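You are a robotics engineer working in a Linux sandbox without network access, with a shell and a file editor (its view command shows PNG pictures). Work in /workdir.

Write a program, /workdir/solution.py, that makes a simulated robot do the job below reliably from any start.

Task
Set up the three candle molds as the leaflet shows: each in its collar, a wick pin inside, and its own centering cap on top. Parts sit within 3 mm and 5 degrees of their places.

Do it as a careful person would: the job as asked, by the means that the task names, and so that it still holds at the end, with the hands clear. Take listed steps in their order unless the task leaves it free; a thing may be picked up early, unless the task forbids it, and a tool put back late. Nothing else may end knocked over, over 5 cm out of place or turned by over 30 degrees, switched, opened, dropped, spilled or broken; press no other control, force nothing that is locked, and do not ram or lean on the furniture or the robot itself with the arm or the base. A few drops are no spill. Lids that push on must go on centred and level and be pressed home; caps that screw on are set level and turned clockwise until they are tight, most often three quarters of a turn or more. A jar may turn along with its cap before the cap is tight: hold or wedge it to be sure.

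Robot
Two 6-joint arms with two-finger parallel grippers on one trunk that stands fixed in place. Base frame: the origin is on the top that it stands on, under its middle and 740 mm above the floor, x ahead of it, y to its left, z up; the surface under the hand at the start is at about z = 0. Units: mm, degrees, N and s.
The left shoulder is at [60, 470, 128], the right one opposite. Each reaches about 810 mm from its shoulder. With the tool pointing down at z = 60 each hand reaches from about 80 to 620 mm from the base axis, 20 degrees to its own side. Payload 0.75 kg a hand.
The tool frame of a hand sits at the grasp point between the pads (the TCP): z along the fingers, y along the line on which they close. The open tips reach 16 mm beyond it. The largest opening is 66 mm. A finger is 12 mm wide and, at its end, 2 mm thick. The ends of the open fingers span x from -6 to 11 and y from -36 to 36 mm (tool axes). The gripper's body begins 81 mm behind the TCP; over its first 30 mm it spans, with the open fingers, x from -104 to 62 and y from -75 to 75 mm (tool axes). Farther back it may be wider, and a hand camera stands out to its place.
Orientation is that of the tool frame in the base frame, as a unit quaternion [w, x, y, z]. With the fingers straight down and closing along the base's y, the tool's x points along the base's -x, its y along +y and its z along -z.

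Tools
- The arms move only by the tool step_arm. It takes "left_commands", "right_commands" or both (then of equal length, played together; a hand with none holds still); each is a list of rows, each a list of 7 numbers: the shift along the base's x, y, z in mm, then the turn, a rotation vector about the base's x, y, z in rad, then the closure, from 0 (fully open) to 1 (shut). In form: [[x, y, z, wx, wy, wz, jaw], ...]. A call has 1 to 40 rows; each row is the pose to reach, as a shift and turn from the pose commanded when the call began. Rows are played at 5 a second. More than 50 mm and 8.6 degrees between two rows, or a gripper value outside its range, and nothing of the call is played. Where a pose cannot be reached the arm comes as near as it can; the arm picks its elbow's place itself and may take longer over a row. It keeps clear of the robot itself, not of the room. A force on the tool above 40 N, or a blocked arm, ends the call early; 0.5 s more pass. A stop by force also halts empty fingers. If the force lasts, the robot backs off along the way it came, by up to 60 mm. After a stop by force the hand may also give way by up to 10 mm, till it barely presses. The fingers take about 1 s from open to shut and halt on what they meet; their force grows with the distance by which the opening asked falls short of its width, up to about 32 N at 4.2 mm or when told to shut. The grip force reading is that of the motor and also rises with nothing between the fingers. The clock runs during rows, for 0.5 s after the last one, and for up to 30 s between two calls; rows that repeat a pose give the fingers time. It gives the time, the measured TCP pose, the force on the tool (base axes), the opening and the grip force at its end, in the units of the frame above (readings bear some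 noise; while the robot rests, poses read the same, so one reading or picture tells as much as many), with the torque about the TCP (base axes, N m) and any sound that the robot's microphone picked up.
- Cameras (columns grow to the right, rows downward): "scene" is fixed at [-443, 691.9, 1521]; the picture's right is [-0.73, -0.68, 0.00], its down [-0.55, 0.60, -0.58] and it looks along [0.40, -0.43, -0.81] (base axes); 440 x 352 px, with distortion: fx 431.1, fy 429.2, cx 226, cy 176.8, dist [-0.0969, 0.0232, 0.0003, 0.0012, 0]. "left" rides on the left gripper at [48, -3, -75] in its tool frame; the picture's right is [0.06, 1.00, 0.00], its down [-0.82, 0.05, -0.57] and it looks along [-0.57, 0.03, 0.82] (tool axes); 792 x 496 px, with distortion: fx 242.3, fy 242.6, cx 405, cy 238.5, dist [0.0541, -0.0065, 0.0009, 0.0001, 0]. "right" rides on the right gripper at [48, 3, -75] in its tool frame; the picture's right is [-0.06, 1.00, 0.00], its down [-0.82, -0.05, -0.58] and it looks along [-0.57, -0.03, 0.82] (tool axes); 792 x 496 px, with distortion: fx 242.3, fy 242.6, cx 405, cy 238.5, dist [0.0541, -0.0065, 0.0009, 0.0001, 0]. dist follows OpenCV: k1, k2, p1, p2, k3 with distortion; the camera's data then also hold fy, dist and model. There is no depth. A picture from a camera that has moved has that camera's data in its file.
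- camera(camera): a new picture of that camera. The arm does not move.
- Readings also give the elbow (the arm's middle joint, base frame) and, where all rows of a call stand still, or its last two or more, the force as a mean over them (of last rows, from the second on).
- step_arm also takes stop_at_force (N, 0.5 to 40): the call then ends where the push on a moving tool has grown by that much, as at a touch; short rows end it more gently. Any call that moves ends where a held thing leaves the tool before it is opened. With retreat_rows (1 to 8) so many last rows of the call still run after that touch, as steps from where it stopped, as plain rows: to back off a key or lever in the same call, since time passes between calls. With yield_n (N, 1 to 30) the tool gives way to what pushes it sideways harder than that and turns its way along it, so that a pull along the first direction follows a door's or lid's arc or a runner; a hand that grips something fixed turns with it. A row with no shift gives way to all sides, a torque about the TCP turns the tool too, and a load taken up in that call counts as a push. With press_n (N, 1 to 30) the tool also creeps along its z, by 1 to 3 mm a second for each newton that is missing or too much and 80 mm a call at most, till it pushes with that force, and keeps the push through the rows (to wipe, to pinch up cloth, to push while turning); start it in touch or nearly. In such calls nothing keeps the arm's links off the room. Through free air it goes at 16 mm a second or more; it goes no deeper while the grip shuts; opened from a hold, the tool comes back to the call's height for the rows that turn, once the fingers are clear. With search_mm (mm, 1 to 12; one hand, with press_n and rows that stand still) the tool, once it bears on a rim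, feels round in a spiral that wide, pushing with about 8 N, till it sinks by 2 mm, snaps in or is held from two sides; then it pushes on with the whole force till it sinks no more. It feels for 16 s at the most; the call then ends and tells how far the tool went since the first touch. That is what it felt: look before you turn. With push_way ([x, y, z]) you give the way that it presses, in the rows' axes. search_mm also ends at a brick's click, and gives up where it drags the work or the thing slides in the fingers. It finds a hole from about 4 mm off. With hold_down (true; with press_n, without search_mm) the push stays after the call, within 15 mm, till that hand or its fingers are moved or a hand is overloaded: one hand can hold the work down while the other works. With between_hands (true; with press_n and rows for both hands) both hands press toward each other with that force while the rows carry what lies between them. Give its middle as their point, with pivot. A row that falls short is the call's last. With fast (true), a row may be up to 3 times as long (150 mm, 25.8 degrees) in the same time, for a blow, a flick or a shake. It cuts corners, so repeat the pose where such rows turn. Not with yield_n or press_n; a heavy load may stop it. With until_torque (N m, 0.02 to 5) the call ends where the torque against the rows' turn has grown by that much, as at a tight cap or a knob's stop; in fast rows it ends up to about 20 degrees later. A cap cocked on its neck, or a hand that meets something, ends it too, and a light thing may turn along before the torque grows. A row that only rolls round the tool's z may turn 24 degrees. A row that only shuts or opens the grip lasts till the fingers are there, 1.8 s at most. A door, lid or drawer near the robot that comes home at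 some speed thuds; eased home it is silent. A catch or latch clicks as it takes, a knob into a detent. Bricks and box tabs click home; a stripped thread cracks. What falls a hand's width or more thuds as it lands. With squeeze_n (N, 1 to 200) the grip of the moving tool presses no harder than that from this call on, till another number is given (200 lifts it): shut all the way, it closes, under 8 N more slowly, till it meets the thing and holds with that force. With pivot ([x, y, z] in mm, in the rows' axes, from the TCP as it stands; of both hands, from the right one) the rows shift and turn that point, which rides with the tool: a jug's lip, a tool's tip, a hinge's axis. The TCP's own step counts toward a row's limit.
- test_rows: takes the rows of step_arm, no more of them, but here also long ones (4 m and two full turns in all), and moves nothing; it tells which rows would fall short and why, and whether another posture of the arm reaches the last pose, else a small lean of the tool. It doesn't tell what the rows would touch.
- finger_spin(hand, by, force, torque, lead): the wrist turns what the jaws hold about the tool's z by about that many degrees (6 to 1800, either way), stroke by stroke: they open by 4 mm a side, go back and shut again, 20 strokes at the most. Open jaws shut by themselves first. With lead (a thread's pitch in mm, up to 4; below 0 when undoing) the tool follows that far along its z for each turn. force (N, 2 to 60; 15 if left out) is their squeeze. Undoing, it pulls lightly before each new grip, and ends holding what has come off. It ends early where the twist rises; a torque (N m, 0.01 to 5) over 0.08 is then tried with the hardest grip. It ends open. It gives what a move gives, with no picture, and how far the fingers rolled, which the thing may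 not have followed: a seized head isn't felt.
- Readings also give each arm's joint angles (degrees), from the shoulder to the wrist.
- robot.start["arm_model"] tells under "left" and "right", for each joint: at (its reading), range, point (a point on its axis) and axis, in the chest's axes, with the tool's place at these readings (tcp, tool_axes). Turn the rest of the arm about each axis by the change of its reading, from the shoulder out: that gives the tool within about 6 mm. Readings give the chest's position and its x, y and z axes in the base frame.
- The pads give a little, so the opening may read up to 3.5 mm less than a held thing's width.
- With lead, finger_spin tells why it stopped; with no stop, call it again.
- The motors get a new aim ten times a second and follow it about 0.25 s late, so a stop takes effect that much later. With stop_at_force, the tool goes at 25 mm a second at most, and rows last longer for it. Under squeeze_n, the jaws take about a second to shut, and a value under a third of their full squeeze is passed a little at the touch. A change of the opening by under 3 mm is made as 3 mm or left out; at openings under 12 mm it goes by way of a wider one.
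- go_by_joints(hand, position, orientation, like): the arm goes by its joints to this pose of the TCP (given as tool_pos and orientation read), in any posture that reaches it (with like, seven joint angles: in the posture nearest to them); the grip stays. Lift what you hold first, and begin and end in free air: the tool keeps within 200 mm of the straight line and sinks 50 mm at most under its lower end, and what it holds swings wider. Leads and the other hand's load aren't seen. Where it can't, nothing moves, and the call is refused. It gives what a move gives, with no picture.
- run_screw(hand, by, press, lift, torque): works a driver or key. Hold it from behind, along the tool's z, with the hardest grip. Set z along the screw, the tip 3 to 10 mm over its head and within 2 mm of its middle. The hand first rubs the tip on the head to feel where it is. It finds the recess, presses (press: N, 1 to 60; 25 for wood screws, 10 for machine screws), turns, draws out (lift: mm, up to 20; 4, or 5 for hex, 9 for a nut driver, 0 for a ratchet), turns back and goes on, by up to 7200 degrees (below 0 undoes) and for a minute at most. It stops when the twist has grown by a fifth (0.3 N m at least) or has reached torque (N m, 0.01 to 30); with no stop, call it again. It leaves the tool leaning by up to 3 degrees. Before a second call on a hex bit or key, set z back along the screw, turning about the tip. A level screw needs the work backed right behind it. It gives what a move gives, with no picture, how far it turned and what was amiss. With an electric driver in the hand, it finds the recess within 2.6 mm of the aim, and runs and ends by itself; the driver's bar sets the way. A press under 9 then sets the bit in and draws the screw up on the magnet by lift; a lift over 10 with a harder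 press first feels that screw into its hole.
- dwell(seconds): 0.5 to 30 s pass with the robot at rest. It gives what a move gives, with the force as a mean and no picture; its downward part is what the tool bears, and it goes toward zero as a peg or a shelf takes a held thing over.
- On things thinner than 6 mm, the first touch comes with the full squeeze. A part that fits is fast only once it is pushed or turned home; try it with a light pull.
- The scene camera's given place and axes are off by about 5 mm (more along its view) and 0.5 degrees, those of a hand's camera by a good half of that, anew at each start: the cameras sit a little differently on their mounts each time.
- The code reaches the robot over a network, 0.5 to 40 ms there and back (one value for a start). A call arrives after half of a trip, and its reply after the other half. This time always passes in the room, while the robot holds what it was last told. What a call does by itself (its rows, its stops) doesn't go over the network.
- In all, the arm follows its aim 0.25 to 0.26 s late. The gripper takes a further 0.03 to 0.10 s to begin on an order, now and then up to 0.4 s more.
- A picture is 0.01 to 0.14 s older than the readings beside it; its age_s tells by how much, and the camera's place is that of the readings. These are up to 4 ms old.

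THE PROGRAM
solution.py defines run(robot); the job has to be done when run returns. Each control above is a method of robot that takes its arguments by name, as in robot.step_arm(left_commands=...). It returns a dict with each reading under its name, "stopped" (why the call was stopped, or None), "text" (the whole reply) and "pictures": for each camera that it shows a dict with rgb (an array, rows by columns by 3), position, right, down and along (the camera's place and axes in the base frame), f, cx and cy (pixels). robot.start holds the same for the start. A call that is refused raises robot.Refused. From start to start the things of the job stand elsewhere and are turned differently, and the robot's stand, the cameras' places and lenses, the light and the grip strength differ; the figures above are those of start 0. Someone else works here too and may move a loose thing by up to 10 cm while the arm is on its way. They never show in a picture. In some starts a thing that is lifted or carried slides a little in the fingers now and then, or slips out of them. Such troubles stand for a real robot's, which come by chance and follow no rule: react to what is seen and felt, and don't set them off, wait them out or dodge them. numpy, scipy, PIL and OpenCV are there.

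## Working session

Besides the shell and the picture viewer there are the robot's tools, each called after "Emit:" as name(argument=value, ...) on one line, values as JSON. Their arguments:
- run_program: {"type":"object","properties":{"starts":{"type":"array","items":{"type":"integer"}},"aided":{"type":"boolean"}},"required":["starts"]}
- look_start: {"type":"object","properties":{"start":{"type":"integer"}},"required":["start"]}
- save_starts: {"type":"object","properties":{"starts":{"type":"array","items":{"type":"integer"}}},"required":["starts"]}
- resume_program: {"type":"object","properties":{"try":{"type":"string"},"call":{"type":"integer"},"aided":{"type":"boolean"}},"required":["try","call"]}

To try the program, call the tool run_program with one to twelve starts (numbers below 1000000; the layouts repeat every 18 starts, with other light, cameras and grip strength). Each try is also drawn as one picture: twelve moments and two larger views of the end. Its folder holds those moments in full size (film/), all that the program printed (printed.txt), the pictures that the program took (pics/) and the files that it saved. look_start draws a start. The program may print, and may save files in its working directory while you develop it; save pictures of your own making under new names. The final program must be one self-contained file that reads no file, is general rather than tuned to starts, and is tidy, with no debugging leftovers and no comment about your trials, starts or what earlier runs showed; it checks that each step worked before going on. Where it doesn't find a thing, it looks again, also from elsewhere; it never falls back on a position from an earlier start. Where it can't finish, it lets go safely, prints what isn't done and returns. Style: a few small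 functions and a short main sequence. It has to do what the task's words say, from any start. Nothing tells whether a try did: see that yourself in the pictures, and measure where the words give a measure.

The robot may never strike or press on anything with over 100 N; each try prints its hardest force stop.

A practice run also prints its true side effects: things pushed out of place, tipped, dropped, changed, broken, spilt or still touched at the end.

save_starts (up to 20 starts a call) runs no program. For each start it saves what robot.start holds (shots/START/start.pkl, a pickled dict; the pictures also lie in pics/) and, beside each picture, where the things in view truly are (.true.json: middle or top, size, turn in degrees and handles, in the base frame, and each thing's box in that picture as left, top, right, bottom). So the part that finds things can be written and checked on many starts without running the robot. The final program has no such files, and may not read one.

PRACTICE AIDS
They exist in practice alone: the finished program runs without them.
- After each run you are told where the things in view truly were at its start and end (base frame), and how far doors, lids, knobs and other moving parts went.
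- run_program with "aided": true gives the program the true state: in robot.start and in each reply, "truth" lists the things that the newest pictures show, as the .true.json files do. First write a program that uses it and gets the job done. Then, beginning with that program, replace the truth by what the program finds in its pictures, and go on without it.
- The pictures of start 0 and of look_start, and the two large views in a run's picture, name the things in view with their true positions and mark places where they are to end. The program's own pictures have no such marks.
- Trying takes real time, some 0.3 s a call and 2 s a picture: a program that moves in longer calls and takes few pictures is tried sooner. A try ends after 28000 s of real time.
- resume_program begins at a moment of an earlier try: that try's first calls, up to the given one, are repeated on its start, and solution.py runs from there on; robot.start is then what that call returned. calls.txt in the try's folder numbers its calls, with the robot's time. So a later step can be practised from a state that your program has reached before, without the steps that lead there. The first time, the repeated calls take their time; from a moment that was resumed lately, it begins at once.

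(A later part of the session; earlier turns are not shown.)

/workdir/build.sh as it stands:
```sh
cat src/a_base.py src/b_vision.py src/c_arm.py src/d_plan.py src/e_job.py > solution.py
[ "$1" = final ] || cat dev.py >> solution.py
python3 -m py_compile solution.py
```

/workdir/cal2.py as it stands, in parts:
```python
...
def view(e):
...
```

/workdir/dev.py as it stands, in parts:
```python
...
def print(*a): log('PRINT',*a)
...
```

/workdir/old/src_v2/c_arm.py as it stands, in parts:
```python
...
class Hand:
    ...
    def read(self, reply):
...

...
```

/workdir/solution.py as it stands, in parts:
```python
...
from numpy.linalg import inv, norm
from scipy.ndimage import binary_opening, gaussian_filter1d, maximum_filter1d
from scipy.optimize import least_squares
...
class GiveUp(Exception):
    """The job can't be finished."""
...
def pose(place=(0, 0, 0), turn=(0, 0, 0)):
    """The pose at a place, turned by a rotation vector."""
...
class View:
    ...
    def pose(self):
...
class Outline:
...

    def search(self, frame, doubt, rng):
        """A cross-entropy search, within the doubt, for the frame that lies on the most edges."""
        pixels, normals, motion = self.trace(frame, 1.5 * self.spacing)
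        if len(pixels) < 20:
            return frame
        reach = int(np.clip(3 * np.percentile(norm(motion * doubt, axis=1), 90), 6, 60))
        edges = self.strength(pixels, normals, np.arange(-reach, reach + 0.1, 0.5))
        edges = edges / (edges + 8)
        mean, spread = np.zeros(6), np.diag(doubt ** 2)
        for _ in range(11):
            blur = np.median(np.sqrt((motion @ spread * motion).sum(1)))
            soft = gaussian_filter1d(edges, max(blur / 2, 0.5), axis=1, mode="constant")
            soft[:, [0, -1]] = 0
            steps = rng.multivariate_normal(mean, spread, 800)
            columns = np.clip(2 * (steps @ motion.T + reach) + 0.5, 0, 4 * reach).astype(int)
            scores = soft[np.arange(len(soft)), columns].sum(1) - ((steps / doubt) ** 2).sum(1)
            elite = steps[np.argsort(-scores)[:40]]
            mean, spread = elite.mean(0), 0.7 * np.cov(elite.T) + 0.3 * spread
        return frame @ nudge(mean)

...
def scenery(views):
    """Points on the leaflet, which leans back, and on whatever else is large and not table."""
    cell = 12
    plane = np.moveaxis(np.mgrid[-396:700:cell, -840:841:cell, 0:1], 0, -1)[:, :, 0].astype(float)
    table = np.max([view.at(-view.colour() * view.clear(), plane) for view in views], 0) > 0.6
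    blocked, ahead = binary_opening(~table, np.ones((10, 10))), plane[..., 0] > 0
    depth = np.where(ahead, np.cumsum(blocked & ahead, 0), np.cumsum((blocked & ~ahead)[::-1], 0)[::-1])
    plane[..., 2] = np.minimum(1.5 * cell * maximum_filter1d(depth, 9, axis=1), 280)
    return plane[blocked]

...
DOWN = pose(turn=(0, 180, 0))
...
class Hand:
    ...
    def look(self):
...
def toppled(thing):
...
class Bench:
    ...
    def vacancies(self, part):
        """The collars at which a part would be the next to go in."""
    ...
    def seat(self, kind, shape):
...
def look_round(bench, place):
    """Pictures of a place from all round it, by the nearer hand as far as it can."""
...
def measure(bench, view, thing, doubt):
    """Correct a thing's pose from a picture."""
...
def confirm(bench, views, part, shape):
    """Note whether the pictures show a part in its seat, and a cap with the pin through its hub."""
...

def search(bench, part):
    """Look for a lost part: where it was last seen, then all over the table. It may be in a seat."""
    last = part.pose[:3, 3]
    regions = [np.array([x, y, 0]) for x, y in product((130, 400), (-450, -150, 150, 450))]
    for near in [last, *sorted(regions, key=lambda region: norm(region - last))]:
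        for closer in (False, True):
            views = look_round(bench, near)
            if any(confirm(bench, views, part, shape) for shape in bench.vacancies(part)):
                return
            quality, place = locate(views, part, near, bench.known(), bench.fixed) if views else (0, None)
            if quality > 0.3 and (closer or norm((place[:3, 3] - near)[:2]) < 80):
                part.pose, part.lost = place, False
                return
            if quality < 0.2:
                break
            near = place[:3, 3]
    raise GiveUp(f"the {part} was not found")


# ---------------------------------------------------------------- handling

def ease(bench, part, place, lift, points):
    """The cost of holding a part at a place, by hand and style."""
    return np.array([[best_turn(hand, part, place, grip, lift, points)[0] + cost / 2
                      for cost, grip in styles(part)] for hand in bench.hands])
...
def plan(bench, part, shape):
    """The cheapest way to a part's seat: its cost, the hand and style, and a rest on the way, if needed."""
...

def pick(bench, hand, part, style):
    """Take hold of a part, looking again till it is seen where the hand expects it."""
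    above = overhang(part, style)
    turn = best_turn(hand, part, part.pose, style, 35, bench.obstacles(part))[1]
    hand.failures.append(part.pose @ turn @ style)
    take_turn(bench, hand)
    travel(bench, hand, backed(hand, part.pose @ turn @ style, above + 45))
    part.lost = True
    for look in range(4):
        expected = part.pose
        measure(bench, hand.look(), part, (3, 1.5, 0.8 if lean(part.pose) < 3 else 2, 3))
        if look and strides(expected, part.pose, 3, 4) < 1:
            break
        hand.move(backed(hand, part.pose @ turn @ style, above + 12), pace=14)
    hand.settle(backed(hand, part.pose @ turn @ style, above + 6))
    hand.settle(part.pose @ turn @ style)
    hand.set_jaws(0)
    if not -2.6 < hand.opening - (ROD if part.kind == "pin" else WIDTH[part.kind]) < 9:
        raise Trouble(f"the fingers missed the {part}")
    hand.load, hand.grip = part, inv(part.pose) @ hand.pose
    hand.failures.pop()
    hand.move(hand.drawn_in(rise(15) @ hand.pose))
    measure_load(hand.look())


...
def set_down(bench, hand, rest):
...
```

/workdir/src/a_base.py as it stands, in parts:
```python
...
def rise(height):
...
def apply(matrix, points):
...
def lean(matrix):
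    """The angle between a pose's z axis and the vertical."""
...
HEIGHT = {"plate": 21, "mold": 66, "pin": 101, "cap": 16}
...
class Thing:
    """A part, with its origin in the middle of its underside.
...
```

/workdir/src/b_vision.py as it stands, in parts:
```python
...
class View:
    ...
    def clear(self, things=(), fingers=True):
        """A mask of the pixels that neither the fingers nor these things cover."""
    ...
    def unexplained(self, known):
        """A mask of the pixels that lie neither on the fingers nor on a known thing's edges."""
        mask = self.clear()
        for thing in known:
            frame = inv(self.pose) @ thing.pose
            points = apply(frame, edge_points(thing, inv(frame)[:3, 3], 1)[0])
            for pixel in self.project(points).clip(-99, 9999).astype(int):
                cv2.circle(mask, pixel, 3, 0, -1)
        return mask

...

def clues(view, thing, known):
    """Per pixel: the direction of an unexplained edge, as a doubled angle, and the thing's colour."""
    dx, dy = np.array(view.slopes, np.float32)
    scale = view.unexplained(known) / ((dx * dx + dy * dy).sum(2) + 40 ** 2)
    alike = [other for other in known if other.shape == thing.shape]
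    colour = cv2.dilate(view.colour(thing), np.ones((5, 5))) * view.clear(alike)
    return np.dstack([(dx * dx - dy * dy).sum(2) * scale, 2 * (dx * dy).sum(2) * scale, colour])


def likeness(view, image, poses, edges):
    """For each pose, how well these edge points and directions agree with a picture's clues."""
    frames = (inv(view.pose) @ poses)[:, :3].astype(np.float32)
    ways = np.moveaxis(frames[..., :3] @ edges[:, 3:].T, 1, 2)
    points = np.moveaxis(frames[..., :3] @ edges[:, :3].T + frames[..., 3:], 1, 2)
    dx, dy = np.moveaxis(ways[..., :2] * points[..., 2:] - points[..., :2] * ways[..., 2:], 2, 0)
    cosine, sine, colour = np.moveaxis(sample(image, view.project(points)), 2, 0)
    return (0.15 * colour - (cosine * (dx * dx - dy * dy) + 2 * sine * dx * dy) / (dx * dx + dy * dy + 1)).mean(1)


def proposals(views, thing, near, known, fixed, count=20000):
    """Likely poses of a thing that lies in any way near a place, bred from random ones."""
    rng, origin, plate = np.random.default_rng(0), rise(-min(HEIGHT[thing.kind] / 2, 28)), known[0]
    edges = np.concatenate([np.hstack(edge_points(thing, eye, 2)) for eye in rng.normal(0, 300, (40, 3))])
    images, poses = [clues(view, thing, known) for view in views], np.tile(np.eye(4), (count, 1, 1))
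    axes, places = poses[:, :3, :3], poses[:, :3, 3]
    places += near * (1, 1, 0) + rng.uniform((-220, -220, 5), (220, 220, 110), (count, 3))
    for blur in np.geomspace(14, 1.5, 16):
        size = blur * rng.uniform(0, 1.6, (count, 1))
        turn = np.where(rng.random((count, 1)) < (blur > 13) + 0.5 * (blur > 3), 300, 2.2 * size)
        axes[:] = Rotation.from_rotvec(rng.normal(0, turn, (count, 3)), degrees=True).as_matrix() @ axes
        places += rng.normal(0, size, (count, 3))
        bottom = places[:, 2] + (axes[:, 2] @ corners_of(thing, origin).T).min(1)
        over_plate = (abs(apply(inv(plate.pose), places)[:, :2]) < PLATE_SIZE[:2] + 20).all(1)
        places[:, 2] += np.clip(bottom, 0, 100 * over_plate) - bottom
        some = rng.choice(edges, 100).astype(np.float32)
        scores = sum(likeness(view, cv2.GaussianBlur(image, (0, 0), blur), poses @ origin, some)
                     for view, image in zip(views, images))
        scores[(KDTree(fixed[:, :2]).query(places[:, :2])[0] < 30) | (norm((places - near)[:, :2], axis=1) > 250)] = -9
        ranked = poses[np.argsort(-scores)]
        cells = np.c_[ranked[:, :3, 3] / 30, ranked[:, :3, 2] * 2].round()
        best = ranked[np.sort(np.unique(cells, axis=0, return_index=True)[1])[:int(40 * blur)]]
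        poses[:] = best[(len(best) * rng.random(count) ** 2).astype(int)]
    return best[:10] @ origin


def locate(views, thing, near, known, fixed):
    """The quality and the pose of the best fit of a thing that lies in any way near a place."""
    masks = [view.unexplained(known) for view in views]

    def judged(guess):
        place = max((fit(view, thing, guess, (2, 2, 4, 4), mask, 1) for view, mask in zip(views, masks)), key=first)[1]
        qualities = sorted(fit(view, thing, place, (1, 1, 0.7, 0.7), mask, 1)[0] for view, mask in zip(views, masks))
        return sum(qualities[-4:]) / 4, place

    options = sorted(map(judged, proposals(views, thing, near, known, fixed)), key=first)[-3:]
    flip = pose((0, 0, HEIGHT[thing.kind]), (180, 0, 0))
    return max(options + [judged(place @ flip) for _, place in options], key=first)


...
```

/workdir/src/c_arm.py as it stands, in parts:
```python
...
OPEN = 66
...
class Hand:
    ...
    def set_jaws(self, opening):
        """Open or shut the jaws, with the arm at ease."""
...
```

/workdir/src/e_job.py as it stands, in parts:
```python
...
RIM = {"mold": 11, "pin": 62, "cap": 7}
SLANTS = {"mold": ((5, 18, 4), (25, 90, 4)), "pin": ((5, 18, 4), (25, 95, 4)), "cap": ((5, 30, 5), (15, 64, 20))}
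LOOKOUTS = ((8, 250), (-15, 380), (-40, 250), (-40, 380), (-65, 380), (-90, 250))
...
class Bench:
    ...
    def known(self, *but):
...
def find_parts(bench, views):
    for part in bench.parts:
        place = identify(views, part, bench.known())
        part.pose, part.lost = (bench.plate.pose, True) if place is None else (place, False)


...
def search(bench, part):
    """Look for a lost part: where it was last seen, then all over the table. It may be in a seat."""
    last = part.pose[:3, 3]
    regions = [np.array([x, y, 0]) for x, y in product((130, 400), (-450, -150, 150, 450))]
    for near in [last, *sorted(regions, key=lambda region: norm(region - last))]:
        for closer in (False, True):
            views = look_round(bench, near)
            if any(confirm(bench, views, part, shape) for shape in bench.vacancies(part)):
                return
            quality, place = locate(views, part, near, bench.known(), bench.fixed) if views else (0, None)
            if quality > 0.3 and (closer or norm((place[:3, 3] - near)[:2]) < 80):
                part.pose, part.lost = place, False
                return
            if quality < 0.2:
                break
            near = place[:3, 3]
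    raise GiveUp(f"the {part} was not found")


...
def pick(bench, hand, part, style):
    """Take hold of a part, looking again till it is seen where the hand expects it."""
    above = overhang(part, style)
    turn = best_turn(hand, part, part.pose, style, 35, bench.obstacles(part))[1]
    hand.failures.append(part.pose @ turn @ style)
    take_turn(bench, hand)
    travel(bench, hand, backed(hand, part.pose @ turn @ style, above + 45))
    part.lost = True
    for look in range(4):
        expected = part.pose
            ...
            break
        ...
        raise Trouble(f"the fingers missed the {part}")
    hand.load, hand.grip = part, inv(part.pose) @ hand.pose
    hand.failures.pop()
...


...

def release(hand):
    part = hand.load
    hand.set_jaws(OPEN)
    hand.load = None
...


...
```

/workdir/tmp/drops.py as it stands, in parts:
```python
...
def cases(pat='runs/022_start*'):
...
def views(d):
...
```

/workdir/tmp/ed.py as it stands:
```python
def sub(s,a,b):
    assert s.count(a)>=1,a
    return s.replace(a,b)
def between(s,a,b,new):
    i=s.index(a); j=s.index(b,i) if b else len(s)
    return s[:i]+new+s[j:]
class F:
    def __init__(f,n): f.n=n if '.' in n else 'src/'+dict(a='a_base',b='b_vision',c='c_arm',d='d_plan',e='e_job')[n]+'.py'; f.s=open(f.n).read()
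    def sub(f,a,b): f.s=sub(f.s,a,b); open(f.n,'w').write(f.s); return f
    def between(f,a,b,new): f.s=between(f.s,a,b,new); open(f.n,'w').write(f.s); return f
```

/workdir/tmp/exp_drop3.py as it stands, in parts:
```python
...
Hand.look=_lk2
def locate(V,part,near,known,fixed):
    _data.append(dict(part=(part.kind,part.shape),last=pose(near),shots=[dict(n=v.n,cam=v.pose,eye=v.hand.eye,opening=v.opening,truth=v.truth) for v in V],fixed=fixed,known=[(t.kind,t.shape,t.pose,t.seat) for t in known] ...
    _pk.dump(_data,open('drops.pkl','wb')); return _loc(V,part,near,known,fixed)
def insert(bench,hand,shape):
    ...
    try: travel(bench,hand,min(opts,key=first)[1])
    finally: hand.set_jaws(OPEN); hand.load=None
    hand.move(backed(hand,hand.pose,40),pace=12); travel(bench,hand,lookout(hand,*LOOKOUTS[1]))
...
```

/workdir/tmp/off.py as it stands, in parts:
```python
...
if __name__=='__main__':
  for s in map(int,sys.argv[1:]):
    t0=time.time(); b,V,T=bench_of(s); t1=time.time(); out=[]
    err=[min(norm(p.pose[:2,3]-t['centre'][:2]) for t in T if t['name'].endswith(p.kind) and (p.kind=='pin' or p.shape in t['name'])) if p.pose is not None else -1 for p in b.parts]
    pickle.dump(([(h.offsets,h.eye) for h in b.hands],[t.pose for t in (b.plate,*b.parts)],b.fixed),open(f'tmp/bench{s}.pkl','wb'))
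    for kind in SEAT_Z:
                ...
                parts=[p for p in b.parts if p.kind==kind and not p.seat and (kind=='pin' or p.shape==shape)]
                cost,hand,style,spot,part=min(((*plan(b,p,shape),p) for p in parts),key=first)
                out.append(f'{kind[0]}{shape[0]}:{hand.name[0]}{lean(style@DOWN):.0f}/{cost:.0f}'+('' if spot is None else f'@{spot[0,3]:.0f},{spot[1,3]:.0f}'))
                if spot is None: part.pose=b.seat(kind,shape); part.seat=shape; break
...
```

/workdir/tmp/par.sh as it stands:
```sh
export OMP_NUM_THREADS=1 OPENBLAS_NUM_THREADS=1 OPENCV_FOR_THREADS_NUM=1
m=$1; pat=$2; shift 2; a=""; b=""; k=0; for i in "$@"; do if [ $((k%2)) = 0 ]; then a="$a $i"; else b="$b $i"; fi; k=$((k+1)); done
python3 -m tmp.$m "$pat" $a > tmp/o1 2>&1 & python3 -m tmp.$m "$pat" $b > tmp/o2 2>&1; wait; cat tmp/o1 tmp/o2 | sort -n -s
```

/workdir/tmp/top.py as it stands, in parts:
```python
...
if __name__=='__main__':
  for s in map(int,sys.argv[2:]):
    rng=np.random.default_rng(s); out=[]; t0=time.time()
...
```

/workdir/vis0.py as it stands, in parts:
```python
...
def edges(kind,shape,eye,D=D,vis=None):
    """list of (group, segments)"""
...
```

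View /workdir/tmp/a.png

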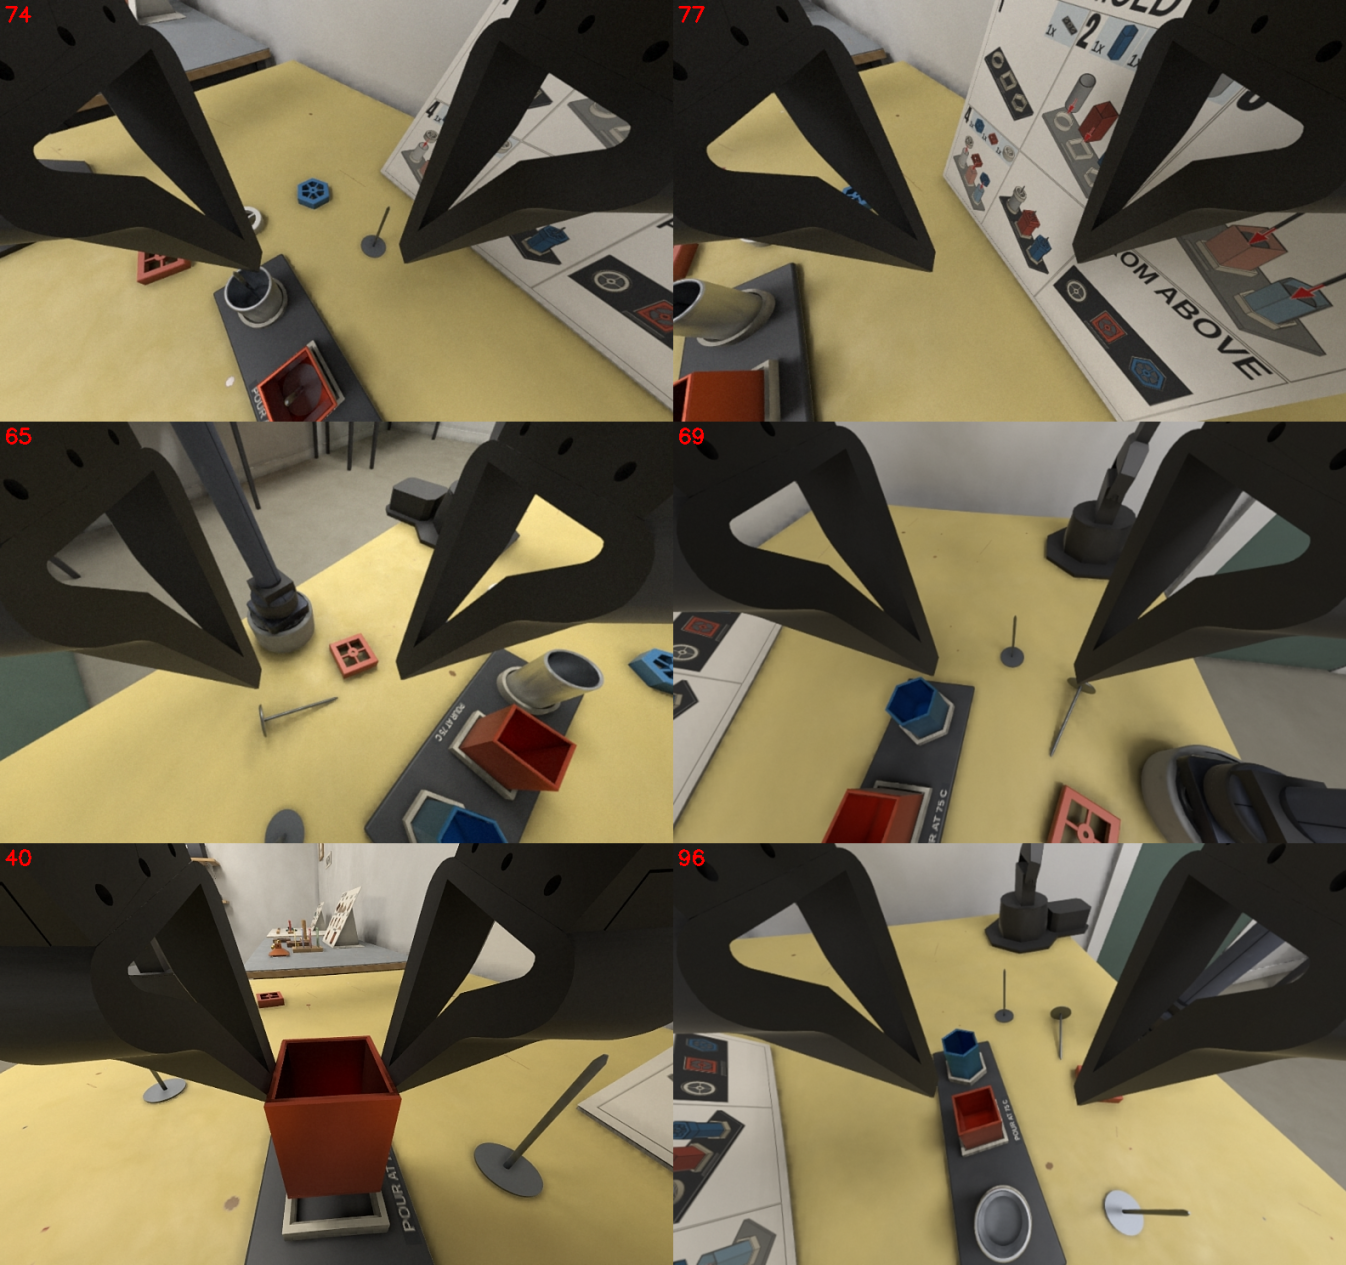

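```bash
cd /workdir; python3 - <<'E'
exec(open('tmp/ed.py').read())
b=F('b')
b.sub('''        """A mask of the pixels that lie neither on the fingers nor on a known thing's edges."""
        mask = self.clear()
''','''        """A mask of the pixels apart from the fingers, the surroundings and the known things' edges."""
        other = ((self.colour() > -0.5) * self.clear(known, fingers=False)).astype(np.uint8)
        _, labels, sizes, _ = cv2.connectedComponentsWithStats(other)
        large = other * (sizes[labels, cv2.CC_STAT_AREA] > 12000)
        mask = self.clear() * (cv2.dilate(large, np.ones((11, 11))) == 0)
''')
b.between('def clues','def likeness','''def clues(view, thing, mask, known):
    """Per pixel: the direction of an edge, as a doubled angle, and how much the colour is the thing's."""
    dx, dy = np.array(view.slopes, np.float32)
    scale = mask / ((dx * dx + dy * dy).sum(2) + 40 ** 2)
    alike = [other for other in known if other.shape == thing.shape]
    colour = cv2.dilate(view.colour(thing).clip(0) * view.clear(alike) * mask, np.ones((5, 5)))
    return np.dstack([(dx * dx - dy * dy).sum(2) * scale, 2 * (dx * dy).sum(2) * scale, colour])


''')
b.sub("def proposals(views, thing, near, known, fixed, count=20000):","def proposals(views, images, thing, near, plate, count=20000):")
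b.sub("    rng, origin, plate = np.random.default_rng(0), rise(-min(HEIGHT[thing.kind] / 2, 28)), known[0]","    rng, origin = np.random.default_rng(0), rise(-min(HEIGHT[thing.kind] / 2, 28))")
b.sub("    images, poses = [clues(view, thing, known) for view in views], np.tile","    poses = np.tile")
b.sub("        scores[(KDTree(fixed[:, :2]).query(places[:, :2])[0] < 30) | (norm((places - near)[:, :2], axis=1) > 250)] = -9\n","")
b.sub("def locate(views, thing, near, known, fixed):","def locate(views, thing, near, known):")
b.sub("    masks = [view.unexplained(known) for view in views]\n","    masks = [view.unexplained(known) for view in views]\n    images = [clues(view, thing, mask, known) for view, mask in zip(views, masks)]\n")
b.sub("proposals(views, thing, near, known, fixed))","proposals(views, images, thing, near, known[0]))")
e=F('e')
e.sub("bench.known(), bench.fixed)","bench.known())")
e.sub("hand.load, hand.grip = part, inv(part.pose) @ hand.pose","hand.load, hand.grip, part.lost = part, inv(part.pose) @ hand.pose, False")
e.sub("    release(hand)\n    if upright:","    release(hand)\n    part.lost = True\n    if upright:")
e.sub('"cap": ((5, 30, 5), (15, 64, 20))}','\n          "cap": ((5, 30, 5), (15, 64, 20), (45, 180, 3))}').sub("4)), \n","4)),\n")
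F('tmp/exp_drop3.py').sub("def locate(V,part,near,known,fixed)","def locate(V,part,near,known)").sub("fixed=fixed,","").sub("_loc(V,part,near,known,fixed)","_loc(V,part,near,known)").sub("hand.set_jaws(OPEN); hand.load=None","hand.set_jaws(OPEN); hand.load=None; part.lost=True")
E
cat > tmp/fnd.py <<'E'
from tmp.drops import *
import time
def good(d,t,p):
    c=apply(p,(0,0,HEIGHT[t.kind]/2))
    return any(norm(c-x['centre'])<13 and abs(lean(p)-x['tilt'])<10 for s in d['shots'] for x in s['truth'] if t.kind in x['name'])
if __name__=='__main__':
    C=cases(sys.argv[1]); out=''
    for i in [int(a) for a in sys.argv[2:]]:
        if i>=len(C): continue
        d=C[i]; t=Thing(*d['part']); V=views(d); known=[Thing(*k) for k in d['known']]; t0=time.time(); x=d['true']
        q,p=locate(V,t,d['last'][:3,3],known); c=apply(p,(0,0,HEIGHT[t.kind]/2))
        if good(d,t,p): print(i,'ok%.2f'%q,end=' | ',flush=True)
        else: print('\n'+str(i),d['run'][-2:],t,'BAD %.2f'%q,c.round(),round(lean(p)),'true',x and (x['centre'],x['tilt'],round(norm(d['last'][:2,3]-x['centre'][:2]))),flush=True)
    print()
E
sed -i 's/| sort -n -s//' tmp/par.sh; sh tmp/par.sh fnd 'runs/02[34]_start*' $(seq 0 49)
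```

```text
0 ok0.74 | 2 ok0.45 | 4 ok0.60 | 6 ok0.71 | 8 ok0.54 | 10 ok0.62 | 12 ok0.75 | 14 ok0.68 | 16 ok0.53 | 18 ok0.53 | 20 ok0.57 | 22 ok0.56 | 24 ok0.75 | 
26 73 pin BAD 0.17 [ 535. -317.   14.] 77 true ([422.0, 20.0, 51.0], 0, 330)

28 73 pin BAD 0.22 [ 576. -326.   14.] 105 true ([422.0, 20.0, 51.0], 0, 403)
30 ok0.66 | 32 ok0.68 | 
34 74 pin BAD 0.28 [312. -93.   8.] 82 true ([129.0, -65.0, 11.0], 101, 284)

36 74 pin BAD 0.18 [ 773. -185.    9.] 101 true ([129.0, -65.0, 11.0], 101, 546)
38 ok0.57 | 40 ok0.45 | 42 ok0.65 | 44 ok0.68 | 
1 ok0.27 | 
3 63 round mold BAD 0.53 [237. -21.  39.] 104 true ([237.0, -23.0, 40.0], 76, 41)
5 ok0.61 | 7 ok0.67 | 
9 66 round mold BAD 0.20 [306. -71.  41.] 64 true None
11 ok0.50 | 13 ok0.59 | 15 ok0.54 | 17 ok0.61 | 19 ok0.58 | 21 ok0.45 | 23 ok0.66 | 25 ok0.61 | 
27 73 pin BAD 0.17 [ 557. -319.   11.] 101 true ([422.0, 20.0, 51.0], 0, 329)
29 ok0.70 | 31 ok0.15 | 33 ok0.15 | 
35 74 pin BAD 0.36 [364.  18.  12.] 79 true ([129.0, -65.0, 11.0], 101, 497)
37 ok0.55 | 39 ok0.49 | 41 ok0.59 | 43 ok0.62 | 
```

```bash
cd /workdir; python3 - <<'E'
exec(open('tmp/ed.py').read())
F('a').sub("import binary_opening,","import binary_dilation, binary_opening,")
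F('b').sub("    blocked, ahead = binary_opening(~table, np.ones((10, 10))), plane[..., 0] > 0\n","    blocked = binary_dilation(binary_opening(~table, np.ones((10, 10))), iterations=3, mask=~table)\n    ahead = plane[..., 0] > 0\n")
e=F('e')
e.between('def search','# ---------------------------------------------------------------- handling','''def search(bench, part):
    """Look for a lost part: where it was last seen, then all over the table. It may be in a seat."""
    last, best = part.pose[:3, 3], (0.26, None)
    regions = [np.array([x, y, 0]) for x, y in product((130, 400), (-450, -150, 150, 450))]
    for near in [last, *sorted(regions, key=lambda region: norm(region - last))]:
        for closer in (False, True):
            views = look_round(bench, near)
            if any(confirm(bench, views, part, shape) for shape in bench.vacancies(part)):
                return
            quality, place = locate(views, part, near, bench.known()) if views else (0, None)
            if quality < 0.14:
                break
            best = max(best, (quality, place), key=first)
            if closer or norm((place[:3, 3] - near)[:2]) < 90:
                break
            near = place[:3, 3]
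        if best[0] > 0.4:
            break
    if best[1] is None:
        raise GiveUp(f"the {part} was not found")
    part.pose, part.lost = best[1], False


''')
e.sub('''    part.lost = True
    if upright:
        measure(bench, hand.look(), part, (3, 3, 2, 3))
        part.lost = False
''','''    part.lost = True
''')
e.sub('''    pick(bench, hand, part, style)
    return insert(bench, hand, shape) if rest is None else set_down(bench, hand, rest)
''','''    standing = not toppled(part)
    pick(bench, hand, part, style)
    if rest is None:
        return insert(bench, hand, shape)
    set_down(bench, hand, rest)
    if standing:
        measure(bench, hand.look(), part, (3, 3, 2, 3))
        part.lost = False
''')
E
sed -i 's/for t in (b.plate,\*b.parts)\],b.fixed)/for t in (b.plate,*b.parts)],b.fixed)/' tmp/off.py
python3 - <<'E'
exec(open('/workdir/tmp/ed.py').read())
f=F('/workdir/tmp/off.py')
f.sub("map(int,sys.argv[1:])","map(int,sys.argv[2:])").sub("cost,hand,style,spot,part=min(((*plan(b,p,shape),p) for p in parts),key=first)","cost,part,hand,style,spot=min((plan(b,p,shape) for p in parts),key=first)").sub("if p.pose is not None else -1","if not p.lost else -1").sub("+('' if spot is None else f'@{spot[0,3]:.0f},{spot[1,3]:.0f}')","+('' if spot is None else '@')").sub("f'{kind[0]}{shape[0]}:{hand.name[0]}{lean(style@DOWN):.0f}/{cost:.0f}'","f'{cost:.0f}'")
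E
sh build.sh; sh tmp/par.sh off x $(seq 18 35); cat tmp/exp_drop3.py >> solution.py
```

```text
18 15s 17s maxerr 9 min 2 1 1 2 1 2 1 12@ 1 6 2
20 15s 7s maxerr 3 min 1 11@ 0 4 1 0 0 0 0 3 4
22 14s 1s maxerr 7 min 5 2 1 2 0 1 3 0 1 8
24 15s 1s maxerr 7 min 1 2 1 2 0 1 5 0 1 6
26 15s 10s maxerr 3 min 1 3 0 1 1 1 12@ 0 0 8 13@ 2
28 15s 6s maxerr 4 min 2 1 2 11@ 1 0 3 10@ 0 1 1 2
30 15s 1s maxerr 10 min 3 3 2 1 0 0 1 0 1 2
32 14s 16s maxerr 8 min 2 0 0 2 0 0 2 12@ 2 4 2
34 15s 13s maxerr 5 min 1 0 5 13@ 2 0 0 12@ 0 0 1 3
19 16s 11s maxerr 9 min 4 2 1 2 0 3 14@ 0 0 3 13@ 2
21 16s 3s maxerr 7 min 1 0 4 13@ 2 1 0 1 1 1 2
23 14s 3s maxerr 9 min 5 1 2 13@ 2 1 0 6 1 2 2
25 15s 5s maxerr 6 min 1 12@ 1 2 2 1 1 0 1 2 2
27 14s 6s maxerr 8 min 2 4 1 2 0 1 0 0 5 14@ 2
29 14s 18s maxerr 5 min 0 0 0 1 0 0 11@ 0 3 11@ 1 12@ 2
31 15s 10s maxerr 9 min 6 2 0 1 0 0 11@ 0 1 4 12@ 2
33 14s 11s maxerr 4 min 0 11@ 0 3 2 0 0 0 0 2 2
35 16s 6s maxerr 9 min 3 0 0 3 1 0 0 1 7 14@ 3
```

Emit:
run_program(starts=[77,78,79,80,81,82], aided=true)

```text
start 77: the program ran to its end; ended at 1143 s after 554 calls; force stops 0; side effects: none; picture: runs/025_start77/film.png
truly, at the start (base frame, mm): pouring plate middle [160.0, 70.0, 11.0], turned 84.0 degrees; round mold middle [305.0, -146.0, 33.0], turned -47.0 degrees; wick pin middle [322.0, 53.0, 51.0], turned 153.0 degrees; round centering cap middle [358.0, 442.0, 8.0], turned 146.0 degrees; square mold middle [200.0, -324.0, 33.0], turned 72.0 degrees; wick pin middle [410.0, 261.0, 51.0], turned -142.0 degrees; square centering cap middle [368.0, 151.0, 8.0], turned -9.0 degrees; hexagon mold middle [306.0, -341.0, 33.0], turned 13.0 degrees; wick pin middle [435.0, -35.0, 51.0], turned 41.0 degrees; hexagon centering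 cap middle [215.0, 384.0, 8.0], turned -171.0 degrees; leaflet middle [629.0, -34.0, 133.0], turned -85.0 degrees
truly, at the end (base frame, mm): pouring plate middle [160.0, 70.0, 11.0], turned 84.0 degrees; round mold middle [149.0, -30.0, 43.0], turned -84.0 degrees; round centering cap middle [149.0, -30.0, 77.0], turned 39.0 degrees; square mold middle [160.0, 69.0, 43.0], turned -6.0 degrees; wick pin middle [171.0, 169.0, 65.0], turned 115.0 degrees; square centering cap middle [161.0, 69.0, 77.0], turned -6.0 degrees; hexagon mold middle [171.0, 169.0, 43.0], turned 83.0 degrees; wick pin middle [161.0, 69.0, 65.0], turned 79.0 degrees; hexagon centering cap middle [171.0, 169.0, 77.0], turned 143.0 degrees

start 78: the program ran to its end; ended at 968 s after 490 calls; force stops 0; side effects: none; picture: runs/025_start78/film.png
truly, at the start (base frame, mm): pouring plate middle [202.0, -18.0, 11.0], turned -109.0 degrees; round mold middle [48.0, -212.0, 33.0], turned -141.0 degrees; wick pin middle [370.0, 115.0, 51.0], turned 137.0 degrees; round centering cap middle [299.0, 250.0, 8.0], turned -97.0 degrees; square mold middle [295.0, -320.0, 33.0], turned -1.0 degrees; wick pin middle [110.0, 255.0, 51.0], turned 43.0 degrees; square centering cap middle [375.0, 36.0, 8.0], turned -1.0 degrees; hexagon mold middle [406.0, -378.0, 33.0], turned 42.0 degrees; wick pin middle [411.0, -140.0, 51.0], turned -7.0 degrees; hexagon centering cap middle [430.0, 200.0, 8.0], turned 137.0 degrees; leaflet middle [583.0, -85.0, 133.0], turned -90.0 degrees
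truly, at the end (base frame, mm): pouring plate middle [202.0, -18.0, 11.0], turned -109.0 degrees; round mold middle [234.0, 77.0, 43.0], turned -88.0 degrees; wick pin middle [234.0, 77.0, 65.0], turned 149.0 degrees; round centering cap middle [234.0, 77.0, 77.0], turned -79.0 degrees; square mold middle [202.0, -17.0, 43.0], turned 71.0 degrees; wick pin middle [202.0, -17.0, 65.0], turned 84.0 degrees; square centering cap middle [201.0, -17.0, 77.0], turned 71.0 degrees; hexagon mold middle [169.0, -113.0, 43.0], turned 71.0 degrees; wick pin middle [169.0, -113.0, 65.0], turned -69.0 degrees; hexagon centering cap middle [170.0, -113.0, 77.0], turned -169.0 degrees

start 79: the program ran to its end; ended at 963 s after 502 calls; force stops 0; side effects: none; picture: runs/025_start79/film.png
truly, at the start (base frame, mm): pouring plate middle [141.0, 76.0, 11.0], turned -85.0 degrees; round mold middle [316.0, -260.0, 33.0], turned 111.0 degrees; wick pin middle [289.0, 129.0, 51.0], turned -144.0 degrees; round centering cap middle [294.0, 459.0, 8.0], turned 97.0 degrees; square mold middle [501.0, -170.0, 33.0], turned 178.0 degrees; wick pin middle [261.0, 252.0, 51.0], turned 113.0 degrees; square centering cap middle [435.0, 131.0, 8.0], turned -142.0 degrees; hexagon mold middle [313.0, -120.0, 33.0], turned 135.0 degrees; wick pin middle [276.0, -37.0, 51.0], turned 78.0 degrees; hexagon centering cap middle [261.0, 360.0, 8.0], turned 63.0 degrees; leaflet middle [618.0, 90.0, 133.0], turned -90.0 degrees
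truly, at the end (base frame, mm): pouring plate middle [141.0, 76.0, 11.0], turned -85.0 degrees; round mold middle [131.0, 176.0, 43.0], turned -115.0 degrees; wick pin middle [141.0, 77.0, 65.0], turned -170.0 degrees; round centering cap middle [131.0, 176.0, 77.0], turned -175.0 degrees; square mold middle [140.0, 76.0, 43.0], turned -174.0 degrees; wick pin middle [131.0, 176.0, 65.0], turned 43.0 degrees; square centering cap middle [140.0, 76.0, 77.0], turned -174.0 degrees; hexagon mold middle [150.0, -23.0, 43.0], turned 155.0 degrees; wick pin middle [150.0, -23.0, 65.0], turned -123.0 degrees; hexagon centering cap middle [150.0, -23.0, 77.0], turned 35.0 degrees

start 80: the program ran to its end; ended at 415 s after 201 calls; force stops 0; side effects: none; picture: runs/025_start80/film.png
truly, at the start (base frame, mm): pouring plate middle [307.0, -70.0, 11.0], turned -91.0 degrees; round mold middle [101.0, -5.0, 33.0], turned -85.0 degrees; wick pin middle [459.0, 70.0, 51.0], turned 98.0 degrees; round centering cap middle [310.0, 171.0, 8.0], turned 45.0 degrees; square mold middle [183.0, -197.0, 33.0], turned 38.0 degrees; wick pin middle [191.0, 55.0, 51.0], turned -132.0 degrees; square centering cap middle [139.0, 283.0, 8.0], turned -165.0 degrees; hexagon mold middle [480.0, -238.0, 33.0], turned 12.0 degrees; wick pin middle [415.0, -57.0, 51.0], turned 8.0 degrees; hexagon centering cap middle [418.0, 201.0, 8.0], turned -166.0 degrees; leaflet middle [686.0, -14.0, 133.0], turned -91.0 degrees
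truly, at the end (base frame, mm): pouring plate middle [307.0, -70.0, 11.0], turned -91.0 degrees; round mold middle [310.0, 30.0, 43.0], turned -69.0 degrees; wick pin middle [459.0, 70.0, 51.0], turned 98.0 degrees; round centering cap middle [310.0, 171.0, 8.0], turned 45.0 degrees; square mold middle [307.0, -70.0, 43.0], turned -1.0 degrees; wick pin middle [191.0, 55.0, 51.0], turned -132.0 degrees; square centering cap middle [139.0, 283.0, 8.0], turned -165.0 degrees; hexagon mold middle [159.0, -229.0, 33.0], turned 108.0 degrees; wick pin middle [415.0, -57.0, 51.0], turned 8.0 degrees; hexagon centering cap middle [418.0, 201.0, 8.0], turned -166.0 degrees

start 81: the program ran to its end; ended at 1096 s after 547 calls; force stops 0; side effects: none; picture: runs/025_start81/film.png
truly, at the start (base frame, mm): pouring plate middle [247.0, -13.0, 11.0], turned 88.0 degrees; round mold middle [332.0, 191.0, 33.0], turned -117.0 degrees; wick pin middle [0.0, -217.0, 51.0], turned -154.0 degrees; round centering cap middle [-6.0, -329.0, 8.0], turned -96.0 degrees; square mold middle [293.0, 382.0, 33.0], turned -82.0 degrees; wick pin middle [152.0, -10.0, 51.0], turned -5.0 degrees; square centering cap middle [205.0, -476.0, 8.0], turned 162.0 degrees; hexagon mold middle [60.0, 306.0, 33.0], turned -127.0 degrees; wick pin middle [120.0, 162.0, 51.0], turned -130.0 degrees; hexagon centering cap middle [344.0, -339.0, 8.0], turned 99.0 degrees
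truly, at the end (base frame, mm): pouring plate middle [247.0, -13.0, 11.0], turned 88.0 degrees; round mold middle [244.0, -113.0, 43.0], turned 99.0 degrees; wick pin middle [244.0, -113.0, 65.0], turned 117.0 degrees; round centering cap middle [244.0, -113.0, 77.0], turned 147.0 degrees; square mold middle [248.0, -12.0, 43.0], turned -92.0 degrees; wick pin middle [250.0, 87.0, 65.0], turned -86.0 degrees; square centering cap middle [248.0, -12.0, 77.0], turned -92.0 degrees; hexagon mold middle [250.0, 87.0, 43.0], turned -92.0 degrees; wick pin middle [248.0, -12.0, 65.0], turned -136.0 degrees; hexagon centering cap middle [250.0, 87.0, 77.0], turned 88.0 degrees

start 82: the program ran to its end; ended at 135 s after 83 calls; force stops 0; side effects: none; picture: runs/025_start82/film.png
truly, at the start (base frame, mm): pouring plate middle [184.0, 71.0, 11.0], turned 66.0 degrees; round mold middle [354.0, -391.0, 33.0], turned 154.0 degrees; wick pin middle [183.0, 313.0, 51.0], turned 37.0 degrees; round centering cap middle [408.0, -68.0, 8.0], turned -137.0 degrees; square mold middle [222.0, -366.0, 33.0], turned -162.0 degrees; wick pin middle [206.0, -191.0, 51.0], turned 125.0 degrees; square centering cap middle [454.0, 191.0, 8.0], turned 162.0 degrees; hexagon mold middle [412.0, -165.0, 33.0], turned -128.0 degrees; wick pin middle [432.0, -294.0, 51.0], turned 157.0 degrees; hexagon centering cap middle [343.0, 305.0, 8.0], turned -131.0 degrees; leaflet middle [668.0, 6.0, 133.0], turned -92.0 degrees
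truly, at the end (base frame, mm): pouring plate middle [186.0, 85.0, 11.0], turned 65.0 degrees; round mold middle [144.0, -3.0, 45.0], turned 127.0 degrees; wick pin middle [183.0, 313.0, 51.0], turned 37.0 degrees; round centering cap middle [408.0, -68.0, 8.0], turned -137.0 degrees; square mold middle [222.0, -366.0, 33.0], turned -162.0 degrees; wick pin middle [206.0, -191.0, 51.0], turned 125.0 degrees; square centering cap middle [454.0, 191.0, 8.0], turned 162.0 degrees; hexagon mold middle [412.0, -165.0, 33.0], turned -128.0 degrees; wick pin middle [432.0, -294.0, 51.0], turned 157.0 degrees; hexagon centering cap middle [343.0, 305.0, 8.0], turned -131.0 degrees
```

```bash
cd /workdir; wc -l src/*.py; cat build.sh; ls runs | tail -20
```

```text
  237 src/a_base.py
  291 src/b_vision.py
  210 src/c_arm.py
  136 src/d_plan.py
  466 src/e_job.py
 1340 total
cat src/a_base.py src/b_vision.py src/c_arm.py src/d_plan.py src/e_job.py > solution.py
[ "$1" = final ] || cat dev.py >> solution.py
python3 -m py_compile solution.py
023_start63
023_start64
023_start65
023_start66
023_start67
023_start68
023_start69
023_start70
023_start71
023_start72
024_start73
024_start74
024_start75
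024_start76
025_start77
025_start78
025_start79
025_start80
025_start81
025_start82
```

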